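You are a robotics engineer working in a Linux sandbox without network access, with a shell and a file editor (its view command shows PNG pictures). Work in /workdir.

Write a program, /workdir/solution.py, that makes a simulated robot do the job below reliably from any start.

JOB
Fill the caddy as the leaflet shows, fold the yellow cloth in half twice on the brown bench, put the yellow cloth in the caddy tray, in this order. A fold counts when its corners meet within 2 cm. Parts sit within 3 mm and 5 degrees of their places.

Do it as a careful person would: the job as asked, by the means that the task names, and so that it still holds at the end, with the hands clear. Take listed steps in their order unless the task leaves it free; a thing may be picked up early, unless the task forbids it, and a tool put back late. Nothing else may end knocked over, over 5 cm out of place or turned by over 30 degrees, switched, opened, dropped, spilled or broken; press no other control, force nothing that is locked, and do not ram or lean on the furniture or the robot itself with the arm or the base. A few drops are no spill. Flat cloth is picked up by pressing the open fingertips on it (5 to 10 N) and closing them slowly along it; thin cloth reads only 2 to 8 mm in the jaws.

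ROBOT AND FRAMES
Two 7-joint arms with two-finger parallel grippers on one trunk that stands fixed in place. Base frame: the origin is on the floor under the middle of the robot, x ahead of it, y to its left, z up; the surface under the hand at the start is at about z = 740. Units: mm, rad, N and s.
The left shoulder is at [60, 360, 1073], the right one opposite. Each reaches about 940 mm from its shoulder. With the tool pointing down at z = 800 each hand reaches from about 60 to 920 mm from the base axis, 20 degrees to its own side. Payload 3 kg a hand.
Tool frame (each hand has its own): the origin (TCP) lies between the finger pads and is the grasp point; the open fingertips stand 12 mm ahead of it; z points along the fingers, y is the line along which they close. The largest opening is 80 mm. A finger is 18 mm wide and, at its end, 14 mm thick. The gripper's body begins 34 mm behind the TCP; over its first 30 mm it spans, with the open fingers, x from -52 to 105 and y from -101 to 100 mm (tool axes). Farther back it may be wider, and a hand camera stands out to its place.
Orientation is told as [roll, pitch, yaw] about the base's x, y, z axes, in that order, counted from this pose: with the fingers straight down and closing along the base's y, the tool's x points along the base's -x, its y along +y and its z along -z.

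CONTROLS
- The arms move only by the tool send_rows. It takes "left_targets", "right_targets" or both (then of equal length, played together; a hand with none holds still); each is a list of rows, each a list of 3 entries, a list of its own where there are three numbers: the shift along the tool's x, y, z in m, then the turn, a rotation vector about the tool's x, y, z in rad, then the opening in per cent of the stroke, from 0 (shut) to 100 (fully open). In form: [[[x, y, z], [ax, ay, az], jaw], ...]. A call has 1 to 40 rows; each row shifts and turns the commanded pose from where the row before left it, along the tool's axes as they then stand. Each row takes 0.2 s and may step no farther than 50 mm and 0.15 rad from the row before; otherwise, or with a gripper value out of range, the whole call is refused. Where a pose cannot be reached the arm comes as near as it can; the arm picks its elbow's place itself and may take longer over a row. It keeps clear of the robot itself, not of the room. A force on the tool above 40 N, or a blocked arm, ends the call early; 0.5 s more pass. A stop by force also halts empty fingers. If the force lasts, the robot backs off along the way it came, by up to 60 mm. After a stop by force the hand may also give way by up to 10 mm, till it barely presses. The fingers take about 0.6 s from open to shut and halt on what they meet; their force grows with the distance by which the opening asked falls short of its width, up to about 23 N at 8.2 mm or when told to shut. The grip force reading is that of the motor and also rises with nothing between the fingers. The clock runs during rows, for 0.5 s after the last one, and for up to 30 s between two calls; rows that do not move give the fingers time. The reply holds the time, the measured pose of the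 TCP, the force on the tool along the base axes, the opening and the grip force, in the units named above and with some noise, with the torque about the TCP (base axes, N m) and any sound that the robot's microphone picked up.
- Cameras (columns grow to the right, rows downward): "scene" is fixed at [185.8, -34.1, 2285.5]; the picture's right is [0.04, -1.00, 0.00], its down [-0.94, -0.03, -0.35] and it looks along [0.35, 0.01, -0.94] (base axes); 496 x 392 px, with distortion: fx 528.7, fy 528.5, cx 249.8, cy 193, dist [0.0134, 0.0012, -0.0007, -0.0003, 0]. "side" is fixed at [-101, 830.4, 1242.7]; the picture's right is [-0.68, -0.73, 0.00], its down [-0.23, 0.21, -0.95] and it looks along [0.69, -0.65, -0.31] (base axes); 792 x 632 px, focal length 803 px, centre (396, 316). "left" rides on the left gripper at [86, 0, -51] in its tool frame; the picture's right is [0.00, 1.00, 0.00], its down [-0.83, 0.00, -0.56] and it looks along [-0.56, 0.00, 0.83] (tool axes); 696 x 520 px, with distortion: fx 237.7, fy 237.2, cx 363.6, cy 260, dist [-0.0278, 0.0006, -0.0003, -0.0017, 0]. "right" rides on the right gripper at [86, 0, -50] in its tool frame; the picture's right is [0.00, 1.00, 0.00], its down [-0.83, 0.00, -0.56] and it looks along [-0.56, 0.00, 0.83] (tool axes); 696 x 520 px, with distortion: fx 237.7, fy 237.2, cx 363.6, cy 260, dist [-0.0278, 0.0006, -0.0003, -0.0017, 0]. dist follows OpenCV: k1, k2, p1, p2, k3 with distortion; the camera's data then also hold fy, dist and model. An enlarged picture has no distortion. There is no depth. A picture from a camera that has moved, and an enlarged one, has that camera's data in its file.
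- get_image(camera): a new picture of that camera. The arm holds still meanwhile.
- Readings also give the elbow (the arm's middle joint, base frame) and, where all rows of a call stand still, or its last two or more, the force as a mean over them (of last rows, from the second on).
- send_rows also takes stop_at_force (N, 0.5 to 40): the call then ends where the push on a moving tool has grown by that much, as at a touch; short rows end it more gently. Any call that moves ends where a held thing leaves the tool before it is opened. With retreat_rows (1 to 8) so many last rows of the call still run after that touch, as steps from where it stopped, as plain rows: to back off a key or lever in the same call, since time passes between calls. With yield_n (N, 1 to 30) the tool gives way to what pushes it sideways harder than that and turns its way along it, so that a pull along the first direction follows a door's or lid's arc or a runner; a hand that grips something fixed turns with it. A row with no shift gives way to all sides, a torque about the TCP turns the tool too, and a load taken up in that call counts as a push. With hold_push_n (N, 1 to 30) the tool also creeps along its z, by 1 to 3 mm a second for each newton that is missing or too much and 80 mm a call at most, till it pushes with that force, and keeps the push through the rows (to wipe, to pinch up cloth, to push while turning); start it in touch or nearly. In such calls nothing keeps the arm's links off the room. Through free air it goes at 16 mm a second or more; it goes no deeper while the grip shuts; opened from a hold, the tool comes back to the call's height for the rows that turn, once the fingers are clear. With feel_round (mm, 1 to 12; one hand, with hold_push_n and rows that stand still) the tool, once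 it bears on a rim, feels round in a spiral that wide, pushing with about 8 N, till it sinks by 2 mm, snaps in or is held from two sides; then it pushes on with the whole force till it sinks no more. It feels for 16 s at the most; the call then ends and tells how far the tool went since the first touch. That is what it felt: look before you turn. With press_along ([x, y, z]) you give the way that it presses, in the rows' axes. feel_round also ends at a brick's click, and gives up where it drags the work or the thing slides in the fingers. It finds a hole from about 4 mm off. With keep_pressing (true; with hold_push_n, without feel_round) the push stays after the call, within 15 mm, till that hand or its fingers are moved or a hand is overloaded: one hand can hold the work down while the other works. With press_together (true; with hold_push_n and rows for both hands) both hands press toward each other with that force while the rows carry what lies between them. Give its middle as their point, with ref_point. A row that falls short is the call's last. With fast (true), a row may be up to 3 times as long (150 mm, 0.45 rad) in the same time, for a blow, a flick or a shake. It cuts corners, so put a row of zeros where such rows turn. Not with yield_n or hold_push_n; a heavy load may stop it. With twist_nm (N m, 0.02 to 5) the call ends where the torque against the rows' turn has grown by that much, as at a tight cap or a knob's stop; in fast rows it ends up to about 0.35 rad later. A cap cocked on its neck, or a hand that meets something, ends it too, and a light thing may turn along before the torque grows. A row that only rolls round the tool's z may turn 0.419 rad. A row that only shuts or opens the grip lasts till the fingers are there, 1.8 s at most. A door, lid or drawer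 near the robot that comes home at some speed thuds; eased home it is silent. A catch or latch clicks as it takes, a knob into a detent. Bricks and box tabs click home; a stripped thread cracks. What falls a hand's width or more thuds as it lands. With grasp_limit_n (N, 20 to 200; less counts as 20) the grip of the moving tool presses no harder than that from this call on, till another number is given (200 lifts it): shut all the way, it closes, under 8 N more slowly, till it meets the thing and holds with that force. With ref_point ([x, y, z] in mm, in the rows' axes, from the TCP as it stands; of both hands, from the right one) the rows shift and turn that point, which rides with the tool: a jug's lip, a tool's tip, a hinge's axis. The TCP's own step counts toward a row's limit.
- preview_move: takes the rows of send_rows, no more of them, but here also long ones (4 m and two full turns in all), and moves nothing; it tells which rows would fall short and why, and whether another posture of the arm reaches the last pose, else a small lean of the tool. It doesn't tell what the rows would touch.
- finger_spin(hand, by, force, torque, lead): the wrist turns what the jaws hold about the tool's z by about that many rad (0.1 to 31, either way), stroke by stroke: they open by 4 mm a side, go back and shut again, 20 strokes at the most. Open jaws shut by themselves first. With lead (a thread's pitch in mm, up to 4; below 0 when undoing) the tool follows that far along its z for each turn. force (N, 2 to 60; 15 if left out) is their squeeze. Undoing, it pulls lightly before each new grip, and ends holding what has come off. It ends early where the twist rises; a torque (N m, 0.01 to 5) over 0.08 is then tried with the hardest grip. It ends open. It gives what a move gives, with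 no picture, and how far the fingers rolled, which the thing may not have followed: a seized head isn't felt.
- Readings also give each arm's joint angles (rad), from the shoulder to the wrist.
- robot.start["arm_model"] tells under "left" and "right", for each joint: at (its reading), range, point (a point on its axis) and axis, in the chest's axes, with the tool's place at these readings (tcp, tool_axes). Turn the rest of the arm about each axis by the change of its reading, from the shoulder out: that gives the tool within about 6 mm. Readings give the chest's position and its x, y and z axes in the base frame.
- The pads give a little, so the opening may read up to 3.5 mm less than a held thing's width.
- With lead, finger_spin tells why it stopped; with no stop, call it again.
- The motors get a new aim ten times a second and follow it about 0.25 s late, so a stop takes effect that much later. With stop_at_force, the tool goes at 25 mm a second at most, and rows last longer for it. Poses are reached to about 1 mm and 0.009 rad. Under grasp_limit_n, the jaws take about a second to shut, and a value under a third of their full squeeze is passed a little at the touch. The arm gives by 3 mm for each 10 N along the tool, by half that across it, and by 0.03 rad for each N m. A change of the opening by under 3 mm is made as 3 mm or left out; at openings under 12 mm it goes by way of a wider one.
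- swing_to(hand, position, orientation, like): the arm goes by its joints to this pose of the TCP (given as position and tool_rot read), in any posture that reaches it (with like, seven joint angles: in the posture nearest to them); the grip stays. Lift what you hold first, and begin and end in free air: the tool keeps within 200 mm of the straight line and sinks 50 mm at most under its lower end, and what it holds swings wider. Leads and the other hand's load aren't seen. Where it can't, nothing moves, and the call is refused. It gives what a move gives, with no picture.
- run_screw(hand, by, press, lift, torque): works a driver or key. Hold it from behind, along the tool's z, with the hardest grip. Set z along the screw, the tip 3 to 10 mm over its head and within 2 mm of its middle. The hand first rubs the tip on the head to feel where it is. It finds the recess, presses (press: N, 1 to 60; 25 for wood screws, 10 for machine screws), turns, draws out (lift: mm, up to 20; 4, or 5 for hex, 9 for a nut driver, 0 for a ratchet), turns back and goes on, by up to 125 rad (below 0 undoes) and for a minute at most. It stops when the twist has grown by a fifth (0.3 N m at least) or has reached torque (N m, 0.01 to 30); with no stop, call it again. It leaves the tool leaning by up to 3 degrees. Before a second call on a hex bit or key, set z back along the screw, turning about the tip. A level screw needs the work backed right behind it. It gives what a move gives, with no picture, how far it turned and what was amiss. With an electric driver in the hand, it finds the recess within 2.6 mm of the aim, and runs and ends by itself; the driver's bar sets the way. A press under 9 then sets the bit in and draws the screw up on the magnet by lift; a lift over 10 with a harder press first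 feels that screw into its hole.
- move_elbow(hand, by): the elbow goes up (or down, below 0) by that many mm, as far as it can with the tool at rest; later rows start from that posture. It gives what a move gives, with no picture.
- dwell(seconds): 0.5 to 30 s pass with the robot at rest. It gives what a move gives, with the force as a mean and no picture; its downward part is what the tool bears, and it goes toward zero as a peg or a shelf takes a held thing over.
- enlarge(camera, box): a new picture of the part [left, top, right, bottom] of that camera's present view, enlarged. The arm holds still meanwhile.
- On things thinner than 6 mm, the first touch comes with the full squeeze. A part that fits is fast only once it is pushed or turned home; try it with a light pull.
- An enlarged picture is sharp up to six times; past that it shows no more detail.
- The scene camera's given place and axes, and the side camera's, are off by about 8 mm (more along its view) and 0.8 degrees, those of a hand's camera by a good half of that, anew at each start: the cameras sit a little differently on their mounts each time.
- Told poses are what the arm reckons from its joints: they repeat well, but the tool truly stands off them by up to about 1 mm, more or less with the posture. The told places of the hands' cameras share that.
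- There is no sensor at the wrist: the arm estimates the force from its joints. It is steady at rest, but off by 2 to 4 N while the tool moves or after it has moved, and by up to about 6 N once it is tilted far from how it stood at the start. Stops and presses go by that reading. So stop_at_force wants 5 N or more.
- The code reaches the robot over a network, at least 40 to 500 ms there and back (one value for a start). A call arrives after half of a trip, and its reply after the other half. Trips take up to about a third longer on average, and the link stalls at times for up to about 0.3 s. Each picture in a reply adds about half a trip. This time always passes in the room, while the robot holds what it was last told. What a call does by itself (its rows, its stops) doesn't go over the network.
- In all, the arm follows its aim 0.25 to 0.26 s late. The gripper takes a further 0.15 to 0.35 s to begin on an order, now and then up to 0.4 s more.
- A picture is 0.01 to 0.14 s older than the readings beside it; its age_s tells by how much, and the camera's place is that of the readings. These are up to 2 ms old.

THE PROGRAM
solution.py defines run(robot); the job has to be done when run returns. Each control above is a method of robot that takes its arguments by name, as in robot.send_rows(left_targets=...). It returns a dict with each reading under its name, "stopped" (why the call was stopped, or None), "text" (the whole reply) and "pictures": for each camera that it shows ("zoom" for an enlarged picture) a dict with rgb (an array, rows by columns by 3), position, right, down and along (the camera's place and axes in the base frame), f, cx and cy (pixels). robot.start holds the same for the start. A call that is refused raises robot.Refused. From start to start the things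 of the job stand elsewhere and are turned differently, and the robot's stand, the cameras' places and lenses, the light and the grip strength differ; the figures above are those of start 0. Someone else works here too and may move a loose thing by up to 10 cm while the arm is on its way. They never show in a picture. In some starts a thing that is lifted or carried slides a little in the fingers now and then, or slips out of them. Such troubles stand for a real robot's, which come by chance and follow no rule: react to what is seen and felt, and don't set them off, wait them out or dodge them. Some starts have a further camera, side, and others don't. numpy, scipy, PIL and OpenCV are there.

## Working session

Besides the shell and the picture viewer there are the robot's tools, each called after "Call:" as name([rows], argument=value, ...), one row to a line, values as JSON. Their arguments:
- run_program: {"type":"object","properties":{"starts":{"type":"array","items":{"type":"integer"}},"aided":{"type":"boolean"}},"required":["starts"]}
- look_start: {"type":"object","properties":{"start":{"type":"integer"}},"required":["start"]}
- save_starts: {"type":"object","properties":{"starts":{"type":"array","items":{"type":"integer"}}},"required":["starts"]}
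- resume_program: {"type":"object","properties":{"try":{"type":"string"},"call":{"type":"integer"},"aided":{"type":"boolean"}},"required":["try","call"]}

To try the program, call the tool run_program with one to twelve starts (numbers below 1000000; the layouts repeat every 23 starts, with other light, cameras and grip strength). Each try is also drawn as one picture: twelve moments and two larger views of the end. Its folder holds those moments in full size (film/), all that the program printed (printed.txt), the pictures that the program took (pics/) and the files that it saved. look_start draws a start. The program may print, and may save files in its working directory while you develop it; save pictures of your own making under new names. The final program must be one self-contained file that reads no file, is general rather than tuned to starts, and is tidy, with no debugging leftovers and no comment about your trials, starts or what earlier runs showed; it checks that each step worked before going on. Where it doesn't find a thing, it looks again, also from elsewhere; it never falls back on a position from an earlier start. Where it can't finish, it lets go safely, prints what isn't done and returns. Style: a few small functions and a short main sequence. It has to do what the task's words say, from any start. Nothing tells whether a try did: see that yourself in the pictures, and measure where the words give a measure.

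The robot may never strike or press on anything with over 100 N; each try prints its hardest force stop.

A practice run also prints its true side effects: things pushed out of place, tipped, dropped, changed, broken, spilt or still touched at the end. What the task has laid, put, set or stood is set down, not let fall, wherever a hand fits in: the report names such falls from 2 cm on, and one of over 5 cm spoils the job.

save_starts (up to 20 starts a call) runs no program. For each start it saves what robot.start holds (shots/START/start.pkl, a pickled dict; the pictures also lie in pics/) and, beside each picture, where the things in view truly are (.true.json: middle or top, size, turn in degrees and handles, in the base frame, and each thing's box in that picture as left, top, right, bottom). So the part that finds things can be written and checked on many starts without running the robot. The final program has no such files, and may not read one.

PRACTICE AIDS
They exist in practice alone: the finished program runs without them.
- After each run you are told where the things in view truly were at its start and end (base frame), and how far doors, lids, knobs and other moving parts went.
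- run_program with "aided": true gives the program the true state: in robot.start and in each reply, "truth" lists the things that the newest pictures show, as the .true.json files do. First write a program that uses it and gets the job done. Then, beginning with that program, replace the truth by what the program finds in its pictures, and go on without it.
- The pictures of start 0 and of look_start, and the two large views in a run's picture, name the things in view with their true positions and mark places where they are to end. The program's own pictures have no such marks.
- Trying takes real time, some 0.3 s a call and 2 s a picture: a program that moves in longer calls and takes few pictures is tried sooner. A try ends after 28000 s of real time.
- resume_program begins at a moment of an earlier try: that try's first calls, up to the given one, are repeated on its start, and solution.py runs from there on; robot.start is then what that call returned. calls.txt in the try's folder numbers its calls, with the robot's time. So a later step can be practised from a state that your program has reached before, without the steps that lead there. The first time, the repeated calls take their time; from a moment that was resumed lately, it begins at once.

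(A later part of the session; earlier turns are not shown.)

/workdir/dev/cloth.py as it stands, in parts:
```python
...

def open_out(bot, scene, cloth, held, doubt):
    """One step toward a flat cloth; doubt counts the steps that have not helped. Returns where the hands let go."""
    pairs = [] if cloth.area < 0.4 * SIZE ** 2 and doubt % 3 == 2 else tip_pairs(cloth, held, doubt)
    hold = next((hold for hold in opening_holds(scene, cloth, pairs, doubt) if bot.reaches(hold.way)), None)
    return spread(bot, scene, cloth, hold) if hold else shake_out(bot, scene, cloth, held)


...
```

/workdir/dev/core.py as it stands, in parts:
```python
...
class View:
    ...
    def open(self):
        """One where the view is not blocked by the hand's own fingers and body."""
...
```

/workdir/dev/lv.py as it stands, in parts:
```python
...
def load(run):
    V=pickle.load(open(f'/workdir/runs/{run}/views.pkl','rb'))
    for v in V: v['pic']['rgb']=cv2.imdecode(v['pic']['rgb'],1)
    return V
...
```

Call:
run_program(starts=[24,41,42,28,25,33,34,26,36,32,30,44], aided=true)

```text
start 24: the program ran to its end; ended at 799 s after 296 calls; force stops 0; side effects: ck oil on the floor; ck brush on the floor; ck pen on the floor; ck filler on the floor; ck graphite on the floor; picture: runs/060_start24/film.png
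truly, at the start (base frame, mm): door oil bottle middle [587.0, 335.0, 790.0], turned 36.0 degrees; round wax brush middle [849.0, 415.0, 800.0], turned -83.0 degrees; touch-up pen middle [739.0, 313.0, 796.0], turned -101.0 degrees; small wax tin middle [785.0, 642.0, 761.0], turned 128.0 degrees; filler stick middle [945.0, 463.0, 779.0], turned -108.0 degrees; lock graphite puffer middle [665.0, 331.0, 788.0], turned -121.0 degrees; yellow cloth middle [746.0, 227.0, 760.0], its own corners [[691.0, 232.0, 741.0], [744.0, 120.0, 741.0], [753.0, 212.0, 796.0], [802.0, 356.0, 741.0]], 25% lying open; brown bench top [871.0, 150.0, 740.0], turned -90.0 degrees; caddy tray top [790.0, -170.0, 748.0], turned -90.0 degrees; plywood caddy middle [730.0, -170.0, 762.0], turned -90.0 degrees
truly, at the end (base frame, mm): door oil bottle middle [202.0, 573.0, 20.0], turned 87.0 degrees; round wax brush middle [529.0, 610.0, 11.0], turned 90.0 degrees; touch-up pen middle [120.0, -253.0, 8.0], turned -137.0 degrees; small wax tin middle [785.0, 642.0, 761.0], turned 128.0 degrees; filler stick middle [1217.0, 703.0, 14.0], turned 20.0 degrees; lock graphite puffer middle [326.0, 569.0, 12.0], turned -96.0 degrees; yellow cloth middle [668.0, 224.0, 742.0], its own corners [[524.0, 388.0, 741.0], [520.0, 72.0, 747.0], [752.0, 69.0, 744.0], [759.0, 377.0, 743.0]], 86% lying open; brown bench top [871.0, 150.0, 740.0], turned -90.0 degrees; caddy tray top [790.0, -170.0, 748.0], turned -90.0 degrees; leaflet middle [1034.0, 186.0, 873.0], turned -94.0 degrees; plywood caddy middle [730.0, -170.0, 762.0], turned -90.0 degrees
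is not folded")
<run_path>.Trouble: the cloth is not folded

start 41: the program ran to its end; ended at 727 s after 290 calls; force stops 0; side effects: ck oil on the floor; ck brush on the floor; ck pen on the floor; ck wax on the floor; ck filler on the floor; ck graphite on the floor; picture: runs/060_start41/film.png
truly, at the start (base frame, mm): door oil bottle middle [765.0, 155.0, 790.0], turned -111.0 degrees; round wax brush middle [778.0, 39.0, 800.0], turned -121.0 degrees; touch-up pen middle [684.0, -129.0, 796.0], turned -83.0 degrees; small wax tin middle [774.0, -84.0, 761.0], turned -4.0 degrees; filler stick middle [615.0, -69.0, 779.0], turned 54.0 degrees; lock graphite puffer middle [854.0, 17.0, 788.0], turned 108.0 degrees; yellow cloth middle [747.0, -298.0, 766.0], its own corners [[696.0, -299.0, 743.0], [745.0, -418.0, 741.0], [705.0, -345.0, 800.0], [769.0, -152.0, 741.0]], 20% lying open; brown bench top [871.0, -350.0, 740.0], turned -90.0 degrees; caddy tray top [790.0, -670.0, 748.0], turned -90.0 degrees
truly, at the end (base frame, mm): door oil bottle middle [297.0, 519.0, 20.0], turned 64.0 degrees; round wax brush middle [452.0, 465.0, 11.0], turned 82.0 degrees; touch-up pen middle [411.0, 616.0, 8.0], turned 63.0 degrees; small wax tin middle [144.0, 558.0, 21.0], turned 153.0 degrees; filler stick middle [167.0, 646.0, 14.0], turned 75.0 degrees; lock graphite puffer middle [492.0, 559.0, 12.0], turned 90.0 degrees; yellow cloth middle [674.0, -4.0, 741.0], its own corners [[762.0, -162.0, 742.0], [531.0, -163.0, 741.0], [523.0, 153.0, 741.0], [757.0, 152.0, 745.0]], 89% lying open; brown bench top [871.0, -350.0, 740.0], turned -90.0 degrees; caddy tray top [790.0, -670.0, 748.0], turned -90.0 degrees; leaflet middle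 [1048.0, -304.0, 873.0], turned -79.0 degrees
is not folded")
<run_path>.Trouble: the cloth is not folded

start 42: the program ran to its end; ended at 24 s after 15 calls; force stops 0; side effects: none; picture: runs/060_start42/film.png
truly, at the start (base frame, mm): door oil bottle middle [831.0, 237.0, 790.0], turned 115.0 degrees; round wax brush middle [792.0, 361.0, 800.0], turned -80.0 degrees; touch-up pen middle [709.0, 292.0, 796.0], turned -56.0 degrees; small wax tin middle [873.0, 365.0, 761.0], turned -159.0 degrees; filler stick middle [622.0, 168.0, 779.0], turned 96.0 degrees; lock graphite puffer middle [725.0, 355.0, 788.0], turned 108.0 degrees; yellow cloth middle [811.0, 60.0, 761.0], its own corners [[758.0, 71.0, 741.0], [786.0, -53.0, 741.0], [802.0, 21.0, 790.0], [858.0, 211.0, 741.0]], 27% lying open; brown bench top [871.0, 0.0, 740.0], turned -90.0 degrees; caddy tray top [790.0, -320.0, 748.0], turned -90.0 degrees; plywood caddy middle [730.0, -320.0, 762.0], turned -90.0 degrees
truly, at the end (base frame, mm): door oil bottle middle [831.0, 237.0, 790.0], turned 115.0 degrees; round wax brush middle [792.0, 361.0, 800.0], turned -80.0 degrees; touch-up pen middle [709.0, 292.0, 796.0], turned -56.0 degrees; small wax tin middle [873.0, 365.0, 761.0], turned -159.0 degrees; filler stick middle [622.0, 168.0, 779.0], turned 96.0 degrees; lock graphite puffer middle [725.0, 355.0, 788.0], turned 108.0 degrees; yellow cloth middle [811.0, 60.0, 761.0], its own corners [[758.0, 71.0, 741.0], [786.0, -53.0, 741.0], [802.0, 21.0, 790.0], [858.0, 211.0, 741.0]], 27% lying open; brown bench top [871.0, 0.0, 740.0], turned -90.0 degrees; caddy tray top [790.0, -320.0, 748.0], turned -90.0 degrees; plywood caddy middle [730.0, -320.0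, 762.0], turned -90.0 degrees
ndexError: index -1 is out of bounds for axis 0 with size 0

start 28: the program ran to its end; ended at 760 s after 296 calls; force stops 0; side effects: ck oil on the floor; ck brush on the floor; ck pen on the floor; ck wax on the floor; ck filler on the floor; ck graphite on the floor; picture: runs/060_start28/film.png
truly, at the start (base frame, mm): door oil bottle middle [827.0, 321.0, 790.0], turned 24.0 degrees; round wax brush middle [752.0, 148.0, 800.0], turned -89.0 degrees; touch-up pen middle [706.0, 103.0, 796.0], turned -119.0 degrees; small wax tin middle [887.0, 171.0, 761.0], turned 95.0 degrees; filler stick middle [674.0, -3.0, 779.0], turned 170.0 degrees; lock graphite puffer middle [660.0, 357.0, 788.0], turned -116.0 degrees; yellow cloth middle [824.0, -110.0, 764.0], its own corners [[766.0, -104.0, 743.0], [788.0, -232.0, 741.0], [801.0, -138.0, 808.0], [848.0, 10.0, 741.0]], 21% lying open; brown bench top [871.0, -150.0, 740.0], turned -90.0 degrees; caddy tray top [790.0, -470.0, 748.0], turned -90.0 degrees; plywood caddy middle [730.0, -470.0, 762.0], turned -90.0 degrees
truly, at the end (base frame, mm): door oil bottle middle [166.0, 550.0, 20.0], turned 89.0 degrees; round wax brush middle [487.0, 621.0, 11.0], turned -75.0 degrees; touch-up pen middle [-921.0, -1079.0, 8.0], turned 176.0 degrees; small wax tin middle [684.0, 647.0, 21.0], turned -120.0 degrees; filler stick middle [171.0, 908.0, 14.0], turned -128.0 degrees; lock graphite puffer middle [368.0, 86.0, 12.0], turned -56.0 degrees; yellow cloth middle [653.0, 130.0, 742.0], its own corners [[501.0, 209.0, 733.0], [807.0, 203.0, 741.0], [813.0, 191.0, 741.0], [503.0, 203.0, 731.0]], 52% lying open; brown bench top [871.0, -150.0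, 740.0], turned -90.0 degrees; caddy tray top [790.0, -470.0, 748.0], turned -90.0 degrees; leaflet middle [1071.0, -112.0, 873.0], turned -81.0 degrees
is not folded")
<run_path>.Trouble: the cloth is not folded

start 25: the program ran to its end; ended at 19 s after 15 calls; force stops 0; side effects: none; picture: runs/060_start25/film.png
truly, at the start (base frame, mm): door oil bottle middle [534.0, 279.0, 790.0], turned 48.0 degrees; round wax brush middle [727.0, 312.0, 800.0], turned -78.0 degrees; touch-up pen middle [812.0, 197.0, 796.0], turned -81.0 degrees; small wax tin middle [662.0, 412.0, 761.0], turned -42.0 degrees; filler stick middle [637.0, 186.0, 779.0], turned 105.0 degrees; lock graphite puffer middle [586.0, 180.0, 788.0], turned -64.0 degrees; yellow cloth middle [802.0, -29.0, 761.0], its own corners [[760.0, -23.0, 741.0], [789.0, -143.0, 741.0], [790.0, -53.0, 796.0], [819.0, 107.0, 741.0]], 22% lying open; brown bench top [871.0, -50.0, 740.0], turned -90.0 degrees; caddy tray top [790.0, -370.0, 748.0], turned -90.0 degrees; plywood caddy middle [730.0, -370.0, 762.0], turned -90.0 degrees
truly, at the end (base frame, mm): door oil bottle middle [534.0, 279.0, 790.0], turned 48.0 degrees; round wax brush middle [727.0, 312.0, 800.0], turned -78.0 degrees; touch-up pen middle [812.0, 197.0, 796.0], turned -81.0 degrees; small wax tin middle [662.0, 412.0, 761.0], turned -42.0 degrees; filler stick middle [637.0, 186.0, 779.0], turned 105.0 degrees; lock graphite puffer middle [586.0, 180.0, 788.0], turned -64.0 degrees; yellow cloth middle [802.0, -29.0, 761.0], its own corners [[760.0, -23.0, 741.0], [789.0, -143.0, 741.0], [790.0, -53.0, 796.0], [819.0, 107.0, 741.0]], 22% lying open; brown bench top [871.0, -50.0, 740.0],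 turned -90.0 degrees; caddy tray top [790.0, -370.0, 748.0], turned -90.0 degrees; plywood caddy middle [730.0, -370.0, 762.0], turned -90.0 degrees
")
<run_path>.Trouble: the bench's front edge was not found

start 33: the program ran to its end; ended at 778 s after 307 calls; force stops 0; side effects: ck oil on the floor; ck brush on the floor; ck pen on the floor; ck wax on the floor; ck filler on the floor; ck graphite on the floor; picture: runs/060_start33/film.png
truly, at the start (base frame, mm): door oil bottle middle [860.0, 296.0, 790.0], turned -79.0 degrees; round wax brush middle [828.0, 482.0, 800.0], turned -83.0 degrees; touch-up pen middle [699.0, 321.0, 796.0], turned -125.0 degrees; small wax tin middle [603.0, 159.0, 761.0], turned 138.0 degrees; filler stick middle [566.0, 338.0, 779.0], turned 38.0 degrees; lock graphite puffer middle [587.0, 279.0, 788.0], turned -166.0 degrees; yellow cloth middle [806.0, 116.0, 770.0], its own corners [[770.0, 97.0, 741.0], [803.0, 0.0, 741.0], [756.0, 78.0, 783.0], [797.0, 247.0, 741.0]], 19% lying open; brown bench top [871.0, 50.0, 740.0], turned -90.0 degrees; caddy tray top [790.0, -270.0, 748.0], turned -90.0 degrees; plywood caddy middle [730.0, -270.0, 762.0], turned -90.0 degrees
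truly, at the end (base frame, mm): door oil bottle middle [65.0, 486.0, 20.0], turned -132.0 degrees; round wax brush middle [-43.0, -191.0, 11.0], turned -159.0 degrees; touch-up pen middle [477.0, -237.0, 8.0], turned 78.0 degrees; small wax tin middle [419.0, 548.0, 27.0], turned 112.0 degrees; filler stick middle [82.0, 536.0, 14.0], turned 59.0 degrees; lock graphite puffer middle [172.0, 675.0, 12.0], turned 60.0 degrees; yellow cloth middle [653.0, 225.0, 755.0], its own corners [[685.0, 153.0, 766.0], [608.0, 325.0, 750.0], [607.0, 130.0, 743.0], [673.0, 117.0, 741.0]], 36% lying open; brown bench top [871.0, 50.0, 740.0], turned -90.0 degrees; caddy tray top [790.0, -270.0, 748.0], turned -90.0 degrees
is not folded")
<run_path>.Trouble: the cloth is not folded

start 34: the program ran to its end; ended at 18 s after 15 calls; force stops 0; side effects: none; picture: runs/060_start34/film.png
truly, at the start (base frame, mm): door oil bottle middle [671.0, 570.0, 790.0], turned -112.0 degrees; round wax brush middle [740.0, 459.0, 800.0], turned -117.0 degrees; touch-up pen middle [815.0, 274.0, 796.0], turned -76.0 degrees; small wax tin middle [756.0, 542.0, 761.0], turned 43.0 degrees; filler stick middle [604.0, 452.0, 779.0], turned 12.0 degrees; lock graphite puffer middle [752.0, 323.0, 788.0], turned 53.0 degrees; yellow cloth middle [826.0, 71.0, 761.0], its own corners [[770.0, 47.0, 744.0], [864.0, -26.0, 762.0], [808.0, 36.0, 800.0], [810.0, 220.0, 741.0]], 22% lying open; brown bench top [871.0, 50.0, 740.0], turned -90.0 degrees; caddy tray top [790.0, -270.0, 748.0], turned -90.0 degrees; plywood caddy middle [730.0, -270.0, 762.0], turned -90.0 degrees
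truly, at the end (base frame, mm): door oil bottle middle [671.0, 570.0, 790.0], turned -112.0 degrees; round wax brush middle [740.0, 459.0, 800.0], turned -117.0 degrees; touch-up pen middle [815.0, 274.0, 796.0], turned -76.0 degrees; small wax tin middle [756.0, 542.0, 761.0], turned 43.0 degrees; filler stick middle [604.0, 452.0, 779.0], turned 12.0 degrees; lock graphite puffer middle [752.0, 323.0, 788.0], turned 53.0 degrees; yellow cloth middle [826.0, 71.0, 761.0], its own corners [[770.0, 47.0, 744.0], [864.0, -26.0, 762.0], [808.0, 36.0, 800.0], [810.0, 220.0, 741.0]], 22% lying open; brown bench top [871.0, 50.0, 740.0], turned -90.0 degrees; caddy tray top [790.0, -270.0, 748.0], turned -90.0 degrees; plywood caddy middle [730.0, -270.0, 762.0], turned -90.0 degrees
")
<run_path>.Trouble: the bench's front edge was not found

start 26: the program ran to its end; ended at 741 s after 296 calls; force stops 0; side effects: ck oil on the floor; ck brush on the floor; ck pen on the floor; ck wax on the floor; ck filler on the floor; ck graphite on the floor; picture: runs/060_start26/film.png
truly, at the start (base frame, mm): door oil bottle middle [695.0, 53.0, 790.0], turned -146.0 degrees; round wax brush middle [807.0, 117.0, 800.0], turned -95.0 degrees; touch-up pen middle [716.0, 190.0, 796.0], turned -69.0 degrees; small wax tin middle [614.0, 143.0, 761.0], turned -130.0 degrees; filler stick middle [587.0, 46.0, 779.0], turned 30.0 degrees; lock graphite puffer middle [621.0, 292.0, 788.0], turned -128.0 degrees; yellow cloth middle [761.0, -119.0, 761.0], its own corners [[713.0, -97.0, 741.0], [705.0, -219.0, 743.0], [727.0, -140.0, 796.0], [818.0, 13.0, 741.0]], 23% lying open; brown bench top [871.0, -150.0, 740.0], turned -90.0 degrees; caddy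 tray top [790.0, -470.0, 748.0], turned -90.0 degrees; plywood caddy middle [730.0, -470.0, 762.0], turned -90.0 degrees
truly, at the end (base frame, mm): door oil bottle middle [192.0, 477.0, 20.0], turned 87.0 degrees; round wax brush middle [715.0, 126.0, 11.0], turned -25.0 degrees; touch-up pen middle [-1133.0, 1171.0, 8.0], turned -155.0 degrees; small wax tin middle [-163.0, 1048.0, 27.0], turned 151.0 degrees; filler stick middle [138.0, 565.0, 14.0], turned 89.0 degrees; lock graphite puffer middle [800.0, 578.0, 12.0], turned -16.0 degrees; yellow cloth middle [779.0, -477.0, 753.0], its own corners [[710.0, -549.0, 752.0], [714.0, -560.0, 749.0], [727.0, -569.0, 750.0], [714.0, -548.0, 751.0]], 27% lying open; brown bench top [871.0, -150.0, 740.0], turned -90.0 degrees; caddy tray top [790.0, -470.0, 748.0], turned -90.0 degrees; plywood caddy middle [730.0, -470.0, 762.0], turned -90.0 degrees; leaflet middle [1051.0, -274.0, 873.0], turned -96.0 degrees

start 36: the program ran to its end; ended at 634 s after 255 calls; force stops 0; side effects: ck oil on the floor; ck brush on the floor; ck pen on the floor; ck wax on the floor; ck filler on the floor; ck graphite on the floor; picture: runs/060_start36/film.png
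truly, at the start (base frame, mm): door oil bottle middle [816.0, 440.0, 790.0], turned 172.0 degrees; round wax brush middle [861.0, 507.0, 800.0], turned -51.0 degrees; touch-up pen middle [744.0, 390.0, 796.0], turned -126.0 degrees; small wax tin middle [565.0, 453.0, 761.0], turned -119.0 degrees; filler stick middle [720.0, 521.0, 779.0], turned 25.0 degrees; lock graphite puffer middle [674.0, 582.0, 788.0], turned -133.0 degrees; yellow cloth middle [722.0, 199.0, 766.0], its own corners [[676.0, 191.0, 747.0], [703.0, 76.0, 741.0], [670.0, 160.0, 741.0], [735.0, 334.0, 741.0]], 18% lying open; brown bench top [871.0, 150.0, 740.0], turned -90.0 degrees; caddy tray top [790.0, -170.0, 748.0], turned -90.0 degrees; plywood caddy middle [730.0, -170.0, 762.0], turned -90.0 degrees
truly, at the end (base frame, mm): door oil bottle middle [191.0, 559.0, 20.0], turned 89.0 degrees; round wax brush middle [506.0, 548.0, 11.0], turned -92.0 degrees; touch-up pen middle [69.0, 985.0, 8.0], turned -33.0 degrees; small wax tin middle [383.0, 560.0, 21.0], turned -130.0 degrees; filler stick middle [953.0, 691.0, 14.0], turned 98.0 degrees; lock graphite puffer middle [327.0, 603.0, 12.0], turned 97.0 degrees; yellow cloth middle [778.0, -179.0, 753.0], its own corners [[709.0, -255.0, 754.0], [710.0, -251.0, 752.0], [723.0, -269.0, 750.0], [710.0, -254.0, 750.0]], 27% lying open; brown bench top [871.0, 150.0, 740.0], turned -90.0 degrees; caddy tray top [790.0, -170.0, 748.0], turned -90.0 degrees; plywood caddy middle [730.0, -170.0, 762.0], turned -90.0 degrees; leaflet middle [1096.0, 18.0, 873.0], turned -86.0 degrees

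start 32: the program ran to its end; ended at 18 s after 15 calls; force stops 0; side effects: none; picture: runs/060_start32/film.png
truly, at the start (base frame, mm): door oil bottle middle [800.0, 435.0, 790.0], turned 40.0 degrees; round wax brush middle [848.0, 355.0, 800.0], turned -79.0 degrees; touch-up pen middle [748.0, 219.0, 796.0], turned -56.0 degrees; small wax tin middle [639.0, 415.0, 761.0], turned -4.0 degrees; filler stick middle [636.0, 116.0, 779.0], turned 147.0 degrees; lock graphite puffer middle [625.0, 224.0, 788.0], turned -115.0 degrees; yellow cloth middle [830.0, 56.0, 766.0], its own corners [[778.0, 51.0, 743.0], [857.0, -56.0, 741.0], [784.0, -4.0, 782.0], [820.0, 205.0, 762.0]], 21% lying open; brown bench top [871.0, -50.0, 740.0], turned -90.0 degrees; caddy tray top [790.0, -370.0, 748.0], turned -90.0 degrees; plywood caddy middle [730.0, -370.0, 762.0], turned -90.0 degrees
truly, at the end (base frame, mm): door oil bottle middle [800.0, 435.0, 790.0], turned 40.0 degrees; round wax brush middle [848.0, 355.0, 800.0], turned -79.0 degrees; touch-up pen middle [748.0, 219.0, 796.0], turned -56.0 degrees; small wax tin middle [639.0, 415.0, 761.0], turned -4.0 degrees; filler stick middle [636.0, 116.0, 779.0], turned 147.0 degrees; lock graphite puffer middle [625.0, 224.0, 788.0], turned -115.0 degrees; yellow cloth middle [830.0, 56.0, 766.0], its own corners [[778.0, 51.0, 743.0], [857.0, -56.0, 741.0], [784.0, -4.0, 782.0], [820.0, 205.0, 762.0]], 21% lying open; brown bench top [871.0, -50.0, 740.0], turned -90.0 degrees; caddy tray top [790.0, -370.0, 748.0], turned -90.0 degrees; plywood caddy middle [730.0, -370.0, 762.0], turned -90.0 degrees
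")
<run_path>.Trouble: the bench's front edge was not found

start 30: the program ran to its end; ended at 838 s after 329 calls; force stops 0; side effects: ck oil on the floor; ck brush on the floor; ck pen on the floor; ck wax on the floor; ck filler on the floor; ck graphite on the floor; picture: runs/060_start30/film.png
truly, at the start (base frame, mm): door oil bottle middle [708.0, 240.0, 790.0], turned -61.0 degrees; round wax brush middle [823.0, 245.0, 800.0], turned -53.0 degrees; touch-up pen middle [794.0, 165.0, 796.0], turned -64.0 degrees; small wax tin middle [932.0, 228.0, 761.0], turned 172.0 degrees; filler stick middle [565.0, 263.0, 779.0], turned -127.0 degrees; lock graphite puffer middle [663.0, 86.0, 788.0], turned 143.0 degrees; yellow cloth middle [796.0, -79.0, 766.0], its own corners [[746.0, -61.0, 747.0], [756.0, -186.0, 741.0], [731.0, -101.0, 759.0], [780.0, 45.0, 741.0]], 20% lying open; brown bench top [871.0, -150.0, 740.0], turned -90.0 degrees; caddy tray top [790.0, -470.0, 748.0], turned -90.0 degrees; plywood caddy middle [730.0, -470.0, 762.0], turned -90.0 degrees
truly, at the end (base frame, mm): door oil bottle middle [730.0, 382.0, 20.0], turned -165.0 degrees; round wax brush middle [-506.0, -78.0, 11.0], turned 86.0 degrees; touch-up pen middle [464.0, 540.0, 8.0], turned 123.0 degrees; small wax tin middle [160.0, 556.0, 21.0], turned 0.0 degrees; filler stick middle [181.0, 489.0, 14.0], turned -75.0 degrees; lock graphite puffer middle [1211.0, 405.0, 12.0], turned -151.0 degrees; yellow cloth middle [648.0, 134.0, 741.0], its own corners [[808.0, 200.0, 741.0], [502.0, 207.0, 720.0], [499.0, 211.0, 725.0], [806.0, 203.0, 742.0]], 51% lying open; brown bench top [871.0, -150.0, 740.0], turned -90.0 degrees; caddy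 tray top [790.0, -470.0, 748.0], turned -90.0 degrees; leaflet middle [1062.0, -283.0, 873.0], turned -77.0 degrees
is not folded")
<run_path>.Trouble: the cloth is not folded

start 44: the program ran to its end; ended at 773 s after 314 calls; force stops 0; side effects: ck oil on the floor; ck brush on the floor; ck pen on the floor; ck wax on the floor; ck filler on the floor; ck graphite on the floor; picture: runs/060_start44/film.png
truly, at the start (base frame, mm): door oil bottle middle [630.0, 335.0, 790.0], turned -153.0 degrees; round wax brush middle [889.0, 409.0, 800.0], turned -55.0 degrees; touch-up pen middle [598.0, 237.0, 796.0], turned -53.0 degrees; small wax tin middle [633.0, 455.0, 761.0], turned 56.0 degrees; filler stick middle [829.0, 499.0, 779.0], turned -72.0 degrees; lock graphite puffer middle [577.0, 182.0, 788.0], turned -62.0 degrees; yellow cloth middle [762.0, 162.0, 765.0], its own corners [[719.0, 179.0, 741.0], [722.0, 49.0, 741.0], [711.0, 163.0, 803.0], [842.0, 286.0, 749.0]], 21% lying open; brown bench top [871.0, 50.0, 740.0], turned -90.0 degrees; caddy tray top [790.0, -270.0, 748.0], turned -90.0 degrees; plywood caddy middle [730.0, -270.0, 762.0], turned -90.0 degrees
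truly, at the end (base frame, mm): door oil bottle middle [292.0, 568.0, 20.0], turned -90.0 degrees; round wax brush middle [525.0, 490.0, 11.0], turned 90.0 degrees; touch-up pen middle [-42.0, 150.0, 8.0], turned 27.0 degrees; small wax tin middle [370.0, 561.0, 21.0], turned 48.0 degrees; filler stick middle [81.0, 214.0, 14.0], turned 77.0 degrees; lock graphite puffer middle [-184.0, 1230.0, 12.0], turned 118.0 degrees; yellow cloth middle [758.0, 152.0, 750.0], its own corners [[776.0, 249.0, 748.0], [622.0, 159.0, 742.0], [790.0, -49.0, 752.0], [756.0, 232.0, 762.0]], 39% lying open; brown bench top [871.0, 50.0, 740.0], turned -90.0 degrees; caddy tray top [790.0, -270.0, 748.0], turned -90.0 degrees; leaflet middle [1060.0, -72.0, 873.0], turned -86.0 degrees; plywood caddy middle [730.0, -270.0, 762.0], turned -90.0 degrees
is not folded")
<run_path>.Trouble: the cloth is not folded
```

```bash
cd /workdir; for s in 42 25 34 32; do grep -h "front" runs/060_start$s/log.txt | head -1| cut -c1-150; done; for s in 24 41 28 33 26 36 30 44; do echo "== $s"; grep -h "front \|STATE\|oblong\|TROUBLE\|TRAY\|SHORT\|STOPPED\|real" runs/060_start$s/log.txt | grep -v "^    " | sed -e 's/ MISS \([0-9]*\) .*/ M\1/' -e 's/ TRUE.*//' -e 's/^\[[0-9]* /[/' | cut -c1-110 | tr '\n' '|' | sed -e 's/open_out/oo/g' -e 's/STATE //g' -e 's/|\[c[0-9]*\] oblong/ ob/g' ; echo; done
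```

```text
    scene.front = find_front(scene, views)
[18 c15] front 5 [499.09 506.28 517.52 518.75 519.12]
[17 c15] front 5 [513.3  516.36 516.5  516.8  516.92]
[18 c15] front 4 [504.29 516.97 519.1  519.12 519.12]
== 24
[c15] front 21 [509.42 518.22 518.5  518.77 519.46]|[c43] None -> oo 0 HALF 152 M243 ob [266.73 172.4  316.38  78.47] 1.166|[c59] oo -> oo 0 HALF 173 M325|[c63] STOPPED stopped in row 11 (right hand): the held thing left the tool; the commanded pose is now the meas ob [312.22 267.16 322.71 190.01] 1.029|[c76] oo -> oo 0 HALF 224 M378 ob [316.79 277.88 311.25 272.71] 1.006|[c92] oo -> first_fold 0 HALF 236 M396 ob [129.3  313.05 152.12 320.37] 1.122|[c108] first_fold -> oo 0 HALF 24 M324|[c116] TROUBLE the pinch did not take [51.1, 50.4]|[c120] None -> oo 0 HALF 19 M314|[c124] STOPPED stopped in row 11 (right hand): the held thing left the tool; the commanded pose is now the mea ob [309.41 113.15 323.24 198.3 ] 1.055|[c137] oo -> oo 1 HALF 79 M321 ob [276.42 100.82 311.81 153.  ] 0.973|[c153] oo -> oo 0 HALF 119 M309|[c157] STOPPED stopped in row 10 (right hand): the held thing left the tool; the commanded pose is now the mea|[c163] SHORT {'left': (([765.1, 331.5, 767.1]), ([765.59, 333.43, 766.59])), 'right': (([747.9, 110.5, 770.1])|[c163] TROUBLE a hand did not get there: None [7.8, 2.1]|[c170] None -> oo 1 HALF 91 M219 ob [275.6  130.32 262.89 150.84] 1.194|[c180] oo -> oo 2 HALF 129 M271 ob [303.4   88.43 321.69 125.32] 1.332|[c196] oo -> oo 3 HALF 158 M285|[c205] SHORT {'left': (([766.6, 329.2, 767.1]), ([765.59, 330.81, 766.59])), 'right': (([748.8, 111.2, 772. ])|[c205] TROUBLE a hand did not get there: None [2.5, 2.3]|[c212] None -> oo 4 HALF 173 M293|[c216] STOPPED stopped in row 10 (left hand): the held thing left the tool; the commanded pose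 is now the meas|[c218] STOPPED stopped in row 3 (left hand): the held thing left the tool; the commanded pose is now the measu|[c221] TROUBLE the pinch did not take [50.9, 53.2]|[c225] None -> oo 0 HALF 164 M283 ob [183.34 312.44 338.37 170.92] 1.057|[c241] oo -> oo 1 HALF 278 M322 ob [241.56 106.44 284.35  61.73] 1.357|[c251] oo -> oo 0 HALF 196 M243|[c255] STOPPED stopped in row 10 (right hand): the held thing left the tool; the commanded pose is now the mea ob [316.4   43.03 342.41 257.83] 1.323|[c268] oo -> oo 1 HALF 186 M338|[c280] real 2060|
== 41
[c15] front 33 [510.58 518.46 519.36 519.6  520.46]|[c48] None -> oo 0 HALF 164 M267 ob [305.74 157.87 333.78 114.85] 1.191|[c59] oo -> oo 0 HALF 74 M330 ob [284.22 174.95 310.5  170.84] 0.998|[c75] oo -> oo 0 HALF 83 M336|[c83] TROUBLE the pinch did not take [50.4, 50.1]|[c87] None -> oo 1 HALF 80 M334 ob [269.74 133.11 326.36 219.04] 1.031|[c103] oo -> oo 0 HALF 232 M321 ob [265.46 233.28 309.4  276.31] 1.035|[c119] oo -> oo 1 HALF 233 M361 ob [264.92 263.57 268.27 266.29] 1.049|[c135] oo -> oo 0 HALF 229 M322|[c137] TROUBLE the cloth has been moved [51.6, 51.9]|[c141] None -> oo 1 HALF 229 M322 ob [316.39 236.61 310.93 214.36] 1.04|[c157] oo -> oo 2 HALF 199 M373 ob [314.08 274.74 315.85 274.01] 1.005|[c173] oo -> first_fold 0 HALF 236 M393|[c177] STOPPED stopped in row 11 (right hand): the held thing left the tool; the commanded pose is now the mea ob [151.62 306.88 155.27 310.81] 1.042|[c190] first_fold -> second_fold 0 HALF 14 M310|[c201] TROUBLE a layer was left out [27.6, 27.9] ob [152.17 308.81 152.91 311.9 ] 1.069|[c205] first_fold -> second_fold 0 HALF 9 M310|[c205] TROUBLE the end of the cloth is not over the bench's edge [79.8, 79.8]|[c208] None -> oo 0 HALF 9 M310|[c212] STOPPED stopped in row 10 (left hand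): the held thing left the tool; the commanded pose is now the meas ob [280.5   91.47 252.75 265.1 ] 1.075|[c225] oo -> oo 0 HALF 219 M264 ob [222.87 101.37 424.33 284.03] 1.066|[c241] oo -> oo 1 HALF 295 M419 ob [319.47 276.81 276.15 251.18] 1.029|[c257] oo -> oo 0 HALF 238 M375|[c269] real 1835|
== 28
[c15] front 13 [521.91 522.2  522.38 522.47 522.79]|[c48] None -> oo 0 HALF 140 M249 ob [283.34  98.37 262.4   82.66] 1.167|[c60] oo -> oo 0 HALF 121 M281|[c64] STOPPED stopped in row 8 (right hand): the held thing left the tool; the commanded pose is now the measu ob [189.96 292.8  308.99 168.65] 1.1|[c77] oo -> oo 0 HALF 269 M284 ob [257.51 272.4  237.23 279.62] 1.043|[c93] oo -> oo 0 HALF 199 M331|[c97] STOPPED stopped in row 10 (right hand): the held thing left the tool; the commanded pose is now the meas ob [223.48 230.96 231.1  275.29] 1.019|[c110] oo -> oo 0 HALF 216 M321 ob [250.39 279.9  241.85 250.66] 0.986|[c126] oo -> oo 1 HALF 251 M370|[c130] STOPPED stopped in row 10 (right hand): the held thing left the tool; the commanded pose is now the mea|[c135] TROUBLE the pinch did not take [51.1, 52.9]|[c139] None -> oo 2 HALF 244 M367 ob [251.71 275.86 266.36 276.52] 1.015|[c155] oo -> oo 3 HALF 221 M338 ob [270.36 258.79 246.99 266.67] 1.002|[c171] oo -> oo 0 HALF 266 M383 ob [272.82 276.07 276.32 264.7 ] 1.002|[c187] oo -> oo 1 HALF 239 M358|[c194] STOPPED stopped in row 7 (left hand): the held thing left the tool; the commanded pose is now the measu|[c194] TROUBLE the cloth slipped out [0.0, 2.5]|[c201] None -> oo 0 HALF 198 M372|[c205] STOPPED stopped in row 10 (left hand): the held thing left the tool; the commanded pose is now the meas|[c210] TROUBLE the pinch did not take [50.8, 50.4]|[c214] None -> oo 1 HALF 189 M363 ob [314.37 192.58 254.89  71.53] 1.259|[c224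] oo -> oo 2 HALF 228 M358|[c229] STOPPED stopped in row 3 (right hand): the held thing left the tool; the commanded pose is now the meas|[c232] TROUBLE the pinch did not take [53.3, 52.9]|[c236] None -> oo 3 HALF 240 M362 ob [313.95 251.71 283.45 273.67] 0.997|[c252] oo -> oo 4 HALF 284 M374 ob [313.09 274.88 314.06 272.5 ] 1.017|[c268] oo -> first_fold 0 HALF 235 M392|[c280] real 1959|
== 33
[c15] front 23 [489.56 491.69 493.07 512.89 518.91]|[c48] None -> oo 0 HALF 152 M247 ob [272.08 156.46 274.91  77.04] 1.079|[c64] oo -> oo 0 HALF 183 M285 ob [275.89 273.96 259.31 248.41] 1.034|[c80] oo -> oo 0 HALF 240 M369 ob [270.46 280.88 284.9  273.81] 0.977|[c96] oo -> oo 0 HALF 251 M366 ob [311.51 265.49 282.19 277.18] 1.056|[c112] oo -> oo 1 HALF 237 M387 ob [306.6  266.17 313.99 271.34] 1.019|[c128] oo -> first_fold 0 HALF 233 M391|[c133] STOPPED stopped in row 3 (left hand): the held thing left the tool; the commanded pose is now the measu ob [151.49 267.24 158.98 262.56] 1.035|[c144] first_fold -> oo 0 HALF 6 M263 ob [172.49 177.08 289.56 207.14] 1.215|[c160] oo -> oo 0 HALF 121 M339|[c168] TROUBLE the pinch did not take [50.6, 50.6]|[c172] None -> oo 0 HALF 117 M326 ob [220.09 275.05 216.52 244.61] 1.07|[c188] oo -> oo 1 HALF 221 M286 ob [261.02 265.   271.87 271.94] 1.03|[c204] oo -> oo 0 HALF 227 M338|[c209] STOPPED stopped in row 3 (right hand): the held thing left the tool; the commanded pose is now the meas|[c212] TROUBLE the pinch did not take [50.9, 50.9]|[c216] None -> oo 0 HALF 222 M317 ob [169.45 243.16 256.26 222.46] 0.941|[c232] oo -> oo 1 HALF 196 M306 ob [287.29  48.68 279.92  99.43] 1.556|[c248] oo -> oo 2 HALF 145 M277 ob [227.47 120.14 348.6  142.  ] 1.245|[c264] oo -> oo 3 HALF 212 M333 ob [ 65.17 243.32 255.92 284.51] 0.872|[c280] oo -> oo 4 HALF 220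 M266|[c287] real 2028|
== 26
[c15] front 28 [494.07 495.63 518.65 519.7  520.05]|[c48] None -> oo 0 HALF 152 M258|[c53] STOPPED stopped in row 3 (left hand): the held thing left the tool; the commanded pose is now the measur|[c56] TROUBLE the pinch did not take [50.8, 80.0]|[c61] None -> oo 0 HALF 133 M241|[c67] STOPPED stopped in row 10 (left hand): the held thing left the tool; the commanded pose is now the measu|[c67] TROUBLE the cloth slipped out [0.0, 5.9]|[c76] None -> oo 1 HALF 132 M182 ob [235.97 254.07 255.28 192.31] 0.973|[c92] oo -> oo 0 HALF 207 M281 ob [309.39 222.83 253.6  276.44] 0.986|[c108] oo -> oo 0 HALF 234 M340 ob [312.27 274.25 311.24 273.44] 1.009|[c124] oo -> first_fold 0 HALF 237 M395 ob [147.24 310.33 157.92 309.5 ] 1.062|[c142] first_fold -> second_fold 0 HALF 14 M317|[c144] TROUBLE the edge of the cloth is out of reach [63.9, 63.9] ob [150.73 308.41 155.35 308.39] 1.058|[c148] first_fold -> second_fold 0 HALF 14 M317|[c152] SHORT {'left': (([489.3, 190.7, 739.8]), ([527.36, 191.47, 739.86])), 'right': (([484.4,  85. , 740.7])|[c152] TROUBLE a hand did not get there: None [63.9, 63.9]|[c158] None -> oo 0 HALF 14 M317 ob [234.93  91.27 274.72 107.1 ] 1.196|[c174] oo -> oo 0 HALF 45 M243 ob [209.77 286.11 244.08 160.16] 1.538|[c190] oo -> oo 1 HALF 210 M371 ob [313.04 272.31 312.58 267.71] 1.01|[c206] oo -> first_fold 0 HALF 236 M389 ob [148.84 310.38 157.   309.06] 1.058|[c222] first_fold -> second_fold 0 HALF 15 M319 ob [157.35 156.51 160.92 157.25] 1.067|[c242] second_fold -> slide_out 0 HALF 17 M23 ob [150.48 157.94 162.89 154.75] 1.081|[c252] slide_out -> stow 0 HALF 16 M19|[c265] TRAY HALF 16 M26 ob [149.96 145.93 154.35 168.42] 1.073|[c265] real 1869|
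== 36
[c15] front 14 [519.35 519.66 519.72 519.77 519.89]|[c48] None -> oo 0 HALF 155 M260|[c52] STOPPED stopped in row 10 (left hand): the held thing left the tool; the commanded pose is now the measu|[c58] SHORT {'left': (([744.7, 313.9, 774.4]), ([766.81, 314.89, 766.59])), 'right': (([734.1, 126.4, 776.1]),|[c58] TROUBLE a hand did not get there: None [3.8, 2.9]|[c65] None -> oo 0 HALF 92 M233 ob [ 74.8  252.62 344.01 228.44] 1.049|[c81] oo -> oo 0 HALF 232 M287|[c90] SHORT {'left': (([767.1, 334. , 766.6]), ([766.81, 332.34, 766.59])), 'right': (([749.8, 110.2, 771.5]),|[c90] TROUBLE a hand did not get there: None [2.9, 2.6]|[c97] None -> oo 0 HALF 49 M245 ob [129.5  121.12 167.36 138.57] 1.43|[c109] oo -> oo 1 HALF 43 M193 ob [339.04 122.52 294.2   33.95] 1.634|[c119] oo -> oo 2 HALF 244 M284|[c128] SHORT {'left': (([767.2, 338.4, 766.4]), ([766.81, 337.99, 766.59])), 'right': (([754.3, 102.6, 768. ])|[c128] TROUBLE a hand did not get there: None [2.6, 2.6]|[c135] None -> oo 3 HALF 157 M277|[c144] SHORT {'left': (([766.3, 337.5, 766.8]), ([766.81, 335.96, 766.59])), 'right': (([753.9, 105.1, 769.1])|[c144] TROUBLE a hand did not get there: None [7.4, 1.9]|[c151] None -> oo 0 HALF 137 M328 ob [303.83 273.51 381.34  98.75] 1.054|[c167] oo -> oo 1 HALF 258 M431 ob [314.75 276.17 319.76 271.95] 1.009|[c183] oo -> first_fold 0 HALF 233 M396|[c187] STOPPED stopped in row 11 (right hand): the held thing left the tool; the commanded pose is now the mea ob [150.77 311.93 153.79 311.51] 1.064|[c200] first_fold -> second_fold 0 HALF 17 M321 ob [158.59 156.8  161.18 158.85] 1.074|[c220] second_fold -> slide_out 0 HALF 16 M19 ob [154.32 159.03 163.2  158.63] 1.051|[c230] slide_out -> stow 0 HALF 14 M17|[c243] TRAY HALF 20 M22 ob [149.45 147.84 154.39 165.2 ] 1.068|[c243] real 1777|
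== 30
[c15] front 13 [518.89 519.26 519.36 519.52 519.56]|[c48] None -> oo 0 HALF 111 M232 ob [234.81 206.16 307.09 314.63] 1.054|[c64] oo -> oo 0 HALF 286 M315 ob [233.82 274.44 295.86 269.16] 1.0|[c80] oo -> oo 0 HALF 243 M382 ob [317.18 259.06 283.92 276.61] 0.994|[c96] oo -> oo 1 HALF 251 M374 ob [314.75 274.2  314.91 273.38] 1.009|[c112] oo -> first_fold 0 HALF 237 M396|[c117] STOPPED stopped in row 3 (right hand): the held thing left the tool; the commanded pose is now the meas ob [146.38 298.65 154.46 308.58] 1.061|[c128] first_fold -> oo 0 HALF 5 M311|[c132] STOPPED stopped in row 8 (left hand): the held thing left the tool; the commanded pose is now the measu ob [ 60.3  296.72 268.49 238.71] 1.183|[c145] oo -> oo 0 HALF 245 M278|[c150] STOPPED stopped in row 3 (right hand): the held thing left the tool; the commanded pose is now the meas|[c153] TROUBLE the pinch did not take [51.9, 51.6]|[c157] None -> oo 1 HALF 275 M286 ob [314.85 168.11 298.12 235.01] 1.053|[c173] oo -> oo 0 HALF 184 M358 ob [316.11 276.84 316.24 274.35] 1.014|[c189] oo -> first_fold 0 HALF 239 M395 ob [151.52 305.15 156.48 311.69] 1.049|[c205] first_fold -> second_fold 0 HALF 3 M312 ob [151.24 181.2  164.01 168.68] 1.12|[c225] second_fold -> oo 0 HALF 7 M51|[c229] STOPPED stopped in row 9 (right hand): the held thing left the tool; the commanded pose is now the meas ob [195.07 105.06 262.07 211.  ] 1.138|[c242] oo -> oo 0 HALF 213 M278 ob [271.23 136.25 267.32 200.29] 1.052|[c258] oo -> oo 0 HALF 77 M233 ob [316.46 251.53 267.51 274.02] 1.059|[c274] oo -> oo 0 HALF 236 M384 ob [317.65 274.84 316.   277.09] 1.006|[c290] oo -> first_fold 0 HALF 239 M397|[c302] real 2209|
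== 44
[c15] front 22 [505.78 514.1  520.13 520.61 521.08]|[c48] None -> oo 0 HALF 163 M266 ob [193.42 200.48 281.61 107.72] 1.081|[c64] oo -> oo 0 HALF 247 M282|[c68] STOPPED stopped in row 9 (left hand): the held thing left the tool; the commanded pose is now the measur ob [194.58 124.04 307.68 296.58] 1.165|[c81] oo -> oo 0 HALF 238 M303|[c85] STOPPED stopped in row 10 (left hand): the held thing left the tool; the commanded pose is now the measu|[c86] STOPPED stopped in row 2 (left hand): the held thing left the tool; the commanded pose is now the measur ob [254.91 272.51 281.18 260.71] 1.012|[c99] oo -> oo 0 HALF 235 M363 ob [267.87 264.64 273.   276.32] 1.008|[c115] oo -> oo 0 HALF 228 M340|[c119] STOPPED stopped in row 11 (left hand): the held thing left the tool; the commanded pose is now the meas ob [227.1  272.63 222.41 286.52] 0.995|[c132] oo -> oo 1 HALF 202 M378|[c136] STOPPED stopped in row 10 (right hand): the held thing left the tool; the commanded pose is now the mea|[c139] SHORT {'left': (([ 588.3,  215.5, 1068.3]), ([ 590.13,  227.81, 1068.85])), 'right': (([ 588.,   21., 1|[c139] TROUBLE a hand did not get there: None [2.4, 2.7]|[c145] None -> oo 2 HALF 166 M247 ob [253.79  91.63 349.59 266.68] 1.025|[c161] oo -> oo 3 HALF 223 M298 ob [222.78 266.27 232.5  302.93] 1.012|[c177] oo -> oo 4 HALF 186 M316 ob [267.74 194.53 280.25 175.29] 1.011|[c193] oo -> oo 0 HALF 173 M331 ob [311.7  272.56 270.18 257.59] 1.022|[c209] oo -> oo 1 HALF 233 M377 ob [317.05 273.91 313.35 274.37] 1.006|[c225] oo -> first_fold 0 HALF 235 M395 ob [152.02 306.77 157.1  300.7 ] 1.057|[c241] first_fold -> oo 0 HALF 7 M308|[c245] STOPPED stopped in row 10 (left hand): the held thing left the tool; the commanded pose is now the meas ob [278.49 171.9  308.61 148.72] 1.111|[c258] oo ->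 oo 0 HALF 83 M291|[c262] STOPPED stopped in row 10 (left hand): the held thing left the tool; the commanded pose is now the meas ob [310.95  89.63 307.63  69.33] 1.202|[c275] oo -> oo 1 HALF 107 M305 ob [294.87  36.27 319.53  60.81] 1.977|[c286] oo -> oo 2 HALF 79 M286|[c298] real 2085|
```

```bash
cd /workdir; python - <<'EOF'
import json
t=json.load(open('shots/0/pics/000_scene.true.json'))
for x in (t if isinstance(t,list) else t['things']):
    if 'bench' in x['name'] or 'cloth' in x['name'] or 'tray' in x['name']: print(x)
EOF
for s in 26 36 30; do echo "== $s"; grep -h -A14 "STATE first_fold -> second" runs/060_start$s/log.txt | grep -h "STATE\|depth\|clipped\|apex\|laid\|slid" | sed -e 's/ open.*//' -e 's/^\[[0-9]* /[/' -e 's/\], \[/|/g' -e 's/, / /g'| cut -c1-170 | tail -8; done; for s in 26 36; do tail -9 runs/060_start$s/log.txt | sed -e 's/ open.*//' -e 's/^\[[0-9]* /[/' -e 's/\], \[/|/g' -e 's/, / /g'| cut -c1-150; done
```

```text
{'name': 'yellow cloth', 'centre': [791.0, 4.0, 765.0], 'corners': [[797.0, -94.0, 767.0], [842.0, -92.0, 749.0], [772.0, 148.0, 743.0], [753.0, 143.0, 741.0]], 'top_z': 808.0, 'own_corners': [[752.0, -11.0, 741.0], [830.0, -107.0, 746.0], [752.0, -44.0, 779.0], [753.0, 143.0, 741.0]], 'lies_open': 0.2, 'box': [201, 159, 283, 195]}
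{'name': 'brown bench', 'top': [871.0, 0.0, 740.0], 'size': [1340.0, 696.0], 'yaw': -90.0}
{'name': 'caddy tray', 'top': [790.0, -320.0, 748.0], 'size': [232.0, 202.0], 'yaw': -90.0}
== 26
[c222] STATE first_fold -> second_fold 0 HALF 15 MISS 319 [[495 211 732|804 196 742|813 184 742|502 208 730]]
[c222] depth [18.12 17.7 ]
[c230] clipped 0.7 [5.3 4.3] TRUE [[499 205 768|790 190 742|798 177 743|504 205 757]]
[c234] apex [[547.0 40.0|560.0 -105.0]] [2.8 3.4] TRUE [[697 73 901|547 39 741|538 24 741|699 73 891]]
[c235] laid [2.8 3.4] TRUE [[568 37 779|549 41 741|539 27 741|575 37 770]]
[c242] STATE second_fold -> slide_out 0 HALF 17 MISS 23 [[553 40 744|549 41 741|539 27 742|559 39 743]]
[c252] STATE slide_out -> stow 0 HALF 16 MISS 19 [[494 42 742|495 43 727|484 29 729|500 40 741]]
[c259] clipped 0.8 [80.0 5.9] TRUE [[504 42 771|492 38 757|488 27 773|504 39 762]]
== 36
[c200] STATE first_fold -> second_fold 0 HALF 17 MISS 321 [[498 258 729|503 253 731|818 233 741|803 240 751]]
[c200] depth [13.72 10.94]
[c208] clipped 0.7 [4.5 2.9] TRUE [[499 253 768|504 250 758|808 237 741|793 243 751]]
[c212] apex [[547.0 158.0|553.0 10.0]] [2.6 2.6] TRUE [[698 191 900|700 189 889|533 142 747|546 157 741]]
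[c213] laid [2.6 2.6] TRUE [[562 157 780|570 155 770|537 143 744|549 156 743]]
[c220] STATE second_fold -> slide_out 0 HALF 16 MISS 19 [[548 156 747|553 155 746|537 144 743|550 156 743]]
[c230] STATE slide_out -> stow 0 HALF 14 MISS 17 [[492 158 741|498 157 741|485 146 728|497 158 729]]
[c237] clipped 0.8 [79.7 6.1] TRUE [[496 159 768|501 158 762|491 146 772|499 158 755]]
== 30
[c205] STATE first_fold -> second_fold 0 HALF 3 MISS 312 [[492 213 721|801 208 741|804 208 743|493 216 728]]
[c205] depth [18.41 16.52]
[c213] clipped 0.7 [3.2 3.2] TRUE [[515 210 741|784 205 742|785 205 743|490 209 766]]
[c217] apex [[568.0 43.0|578.0 -105.0]] [3.2 3.2] TRUE [[704 74 872|562 34 741|565 41 741|691 73 905]]
[c218] laid [3.2 3.2] TRUE [[571 75 754|561 35 741|565 41 741|546 74 779]]
[c225] STATE second_fold ->
[c252] oblong [150.48 157.94 162.89 154.75] 1.081
[c252] STATE slide_out -> stow 0 HALF 16 MISS 19 [[494 42 742|495 43 727|484 29 729|500 40 741]]
[c255] still 1.0 625
[c259] clipped 0.8 [80.0 5.9] TRUE [[504 42 771|492 38 757|488 27 773|504 39 762]]
[c260] hang [80.0 4.7] TRUE [[719 -267 970|718 -288 968|729 -284 981|716 -279 963]]
[c261] laid [80.0 5.3] TRUE [[716 -513 792|720 -537 787|729 -529 802|717 -523 786]]
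[c265] TRAY HALF 16 MISS 26 [[710 -549 752|714 -560 749|727 -569 750|714 -548 751]]
[c265] oblong [149.96 145.93 154.35 168.42] 1.073
[c265] real 1869
[c230] oblong [154.32 159.03 163.2  158.63] 1.051
[c230] STATE slide_out -> stow 0 HALF 14 MISS 17 [[492 158 741|498 157 741|485 146 728|497 158 729]]
[c233] still 1.0 629
[c237] clipped 0.8 [79.7 6.1] TRUE [[496 159 768|501 158 762|491 146 772|499 158 755]]
[c238] hang [79.7 4.5] TRUE [[711 21 972|712 21 964|724 15 978|715 7 958]]
[c239] laid [79.7 4.8] TRUE [[712 -223 796|714 -222 789|725 -228 802|716 -233 781]]
[c243] TRAY HALF 20 MISS 22 [[709 -255 754|710 -251 752|723 -269 750|710 -254 750]]
[c243] oblong [149.45 147.84 154.39 165.2 ] 1.068
[c243] real 1777
```

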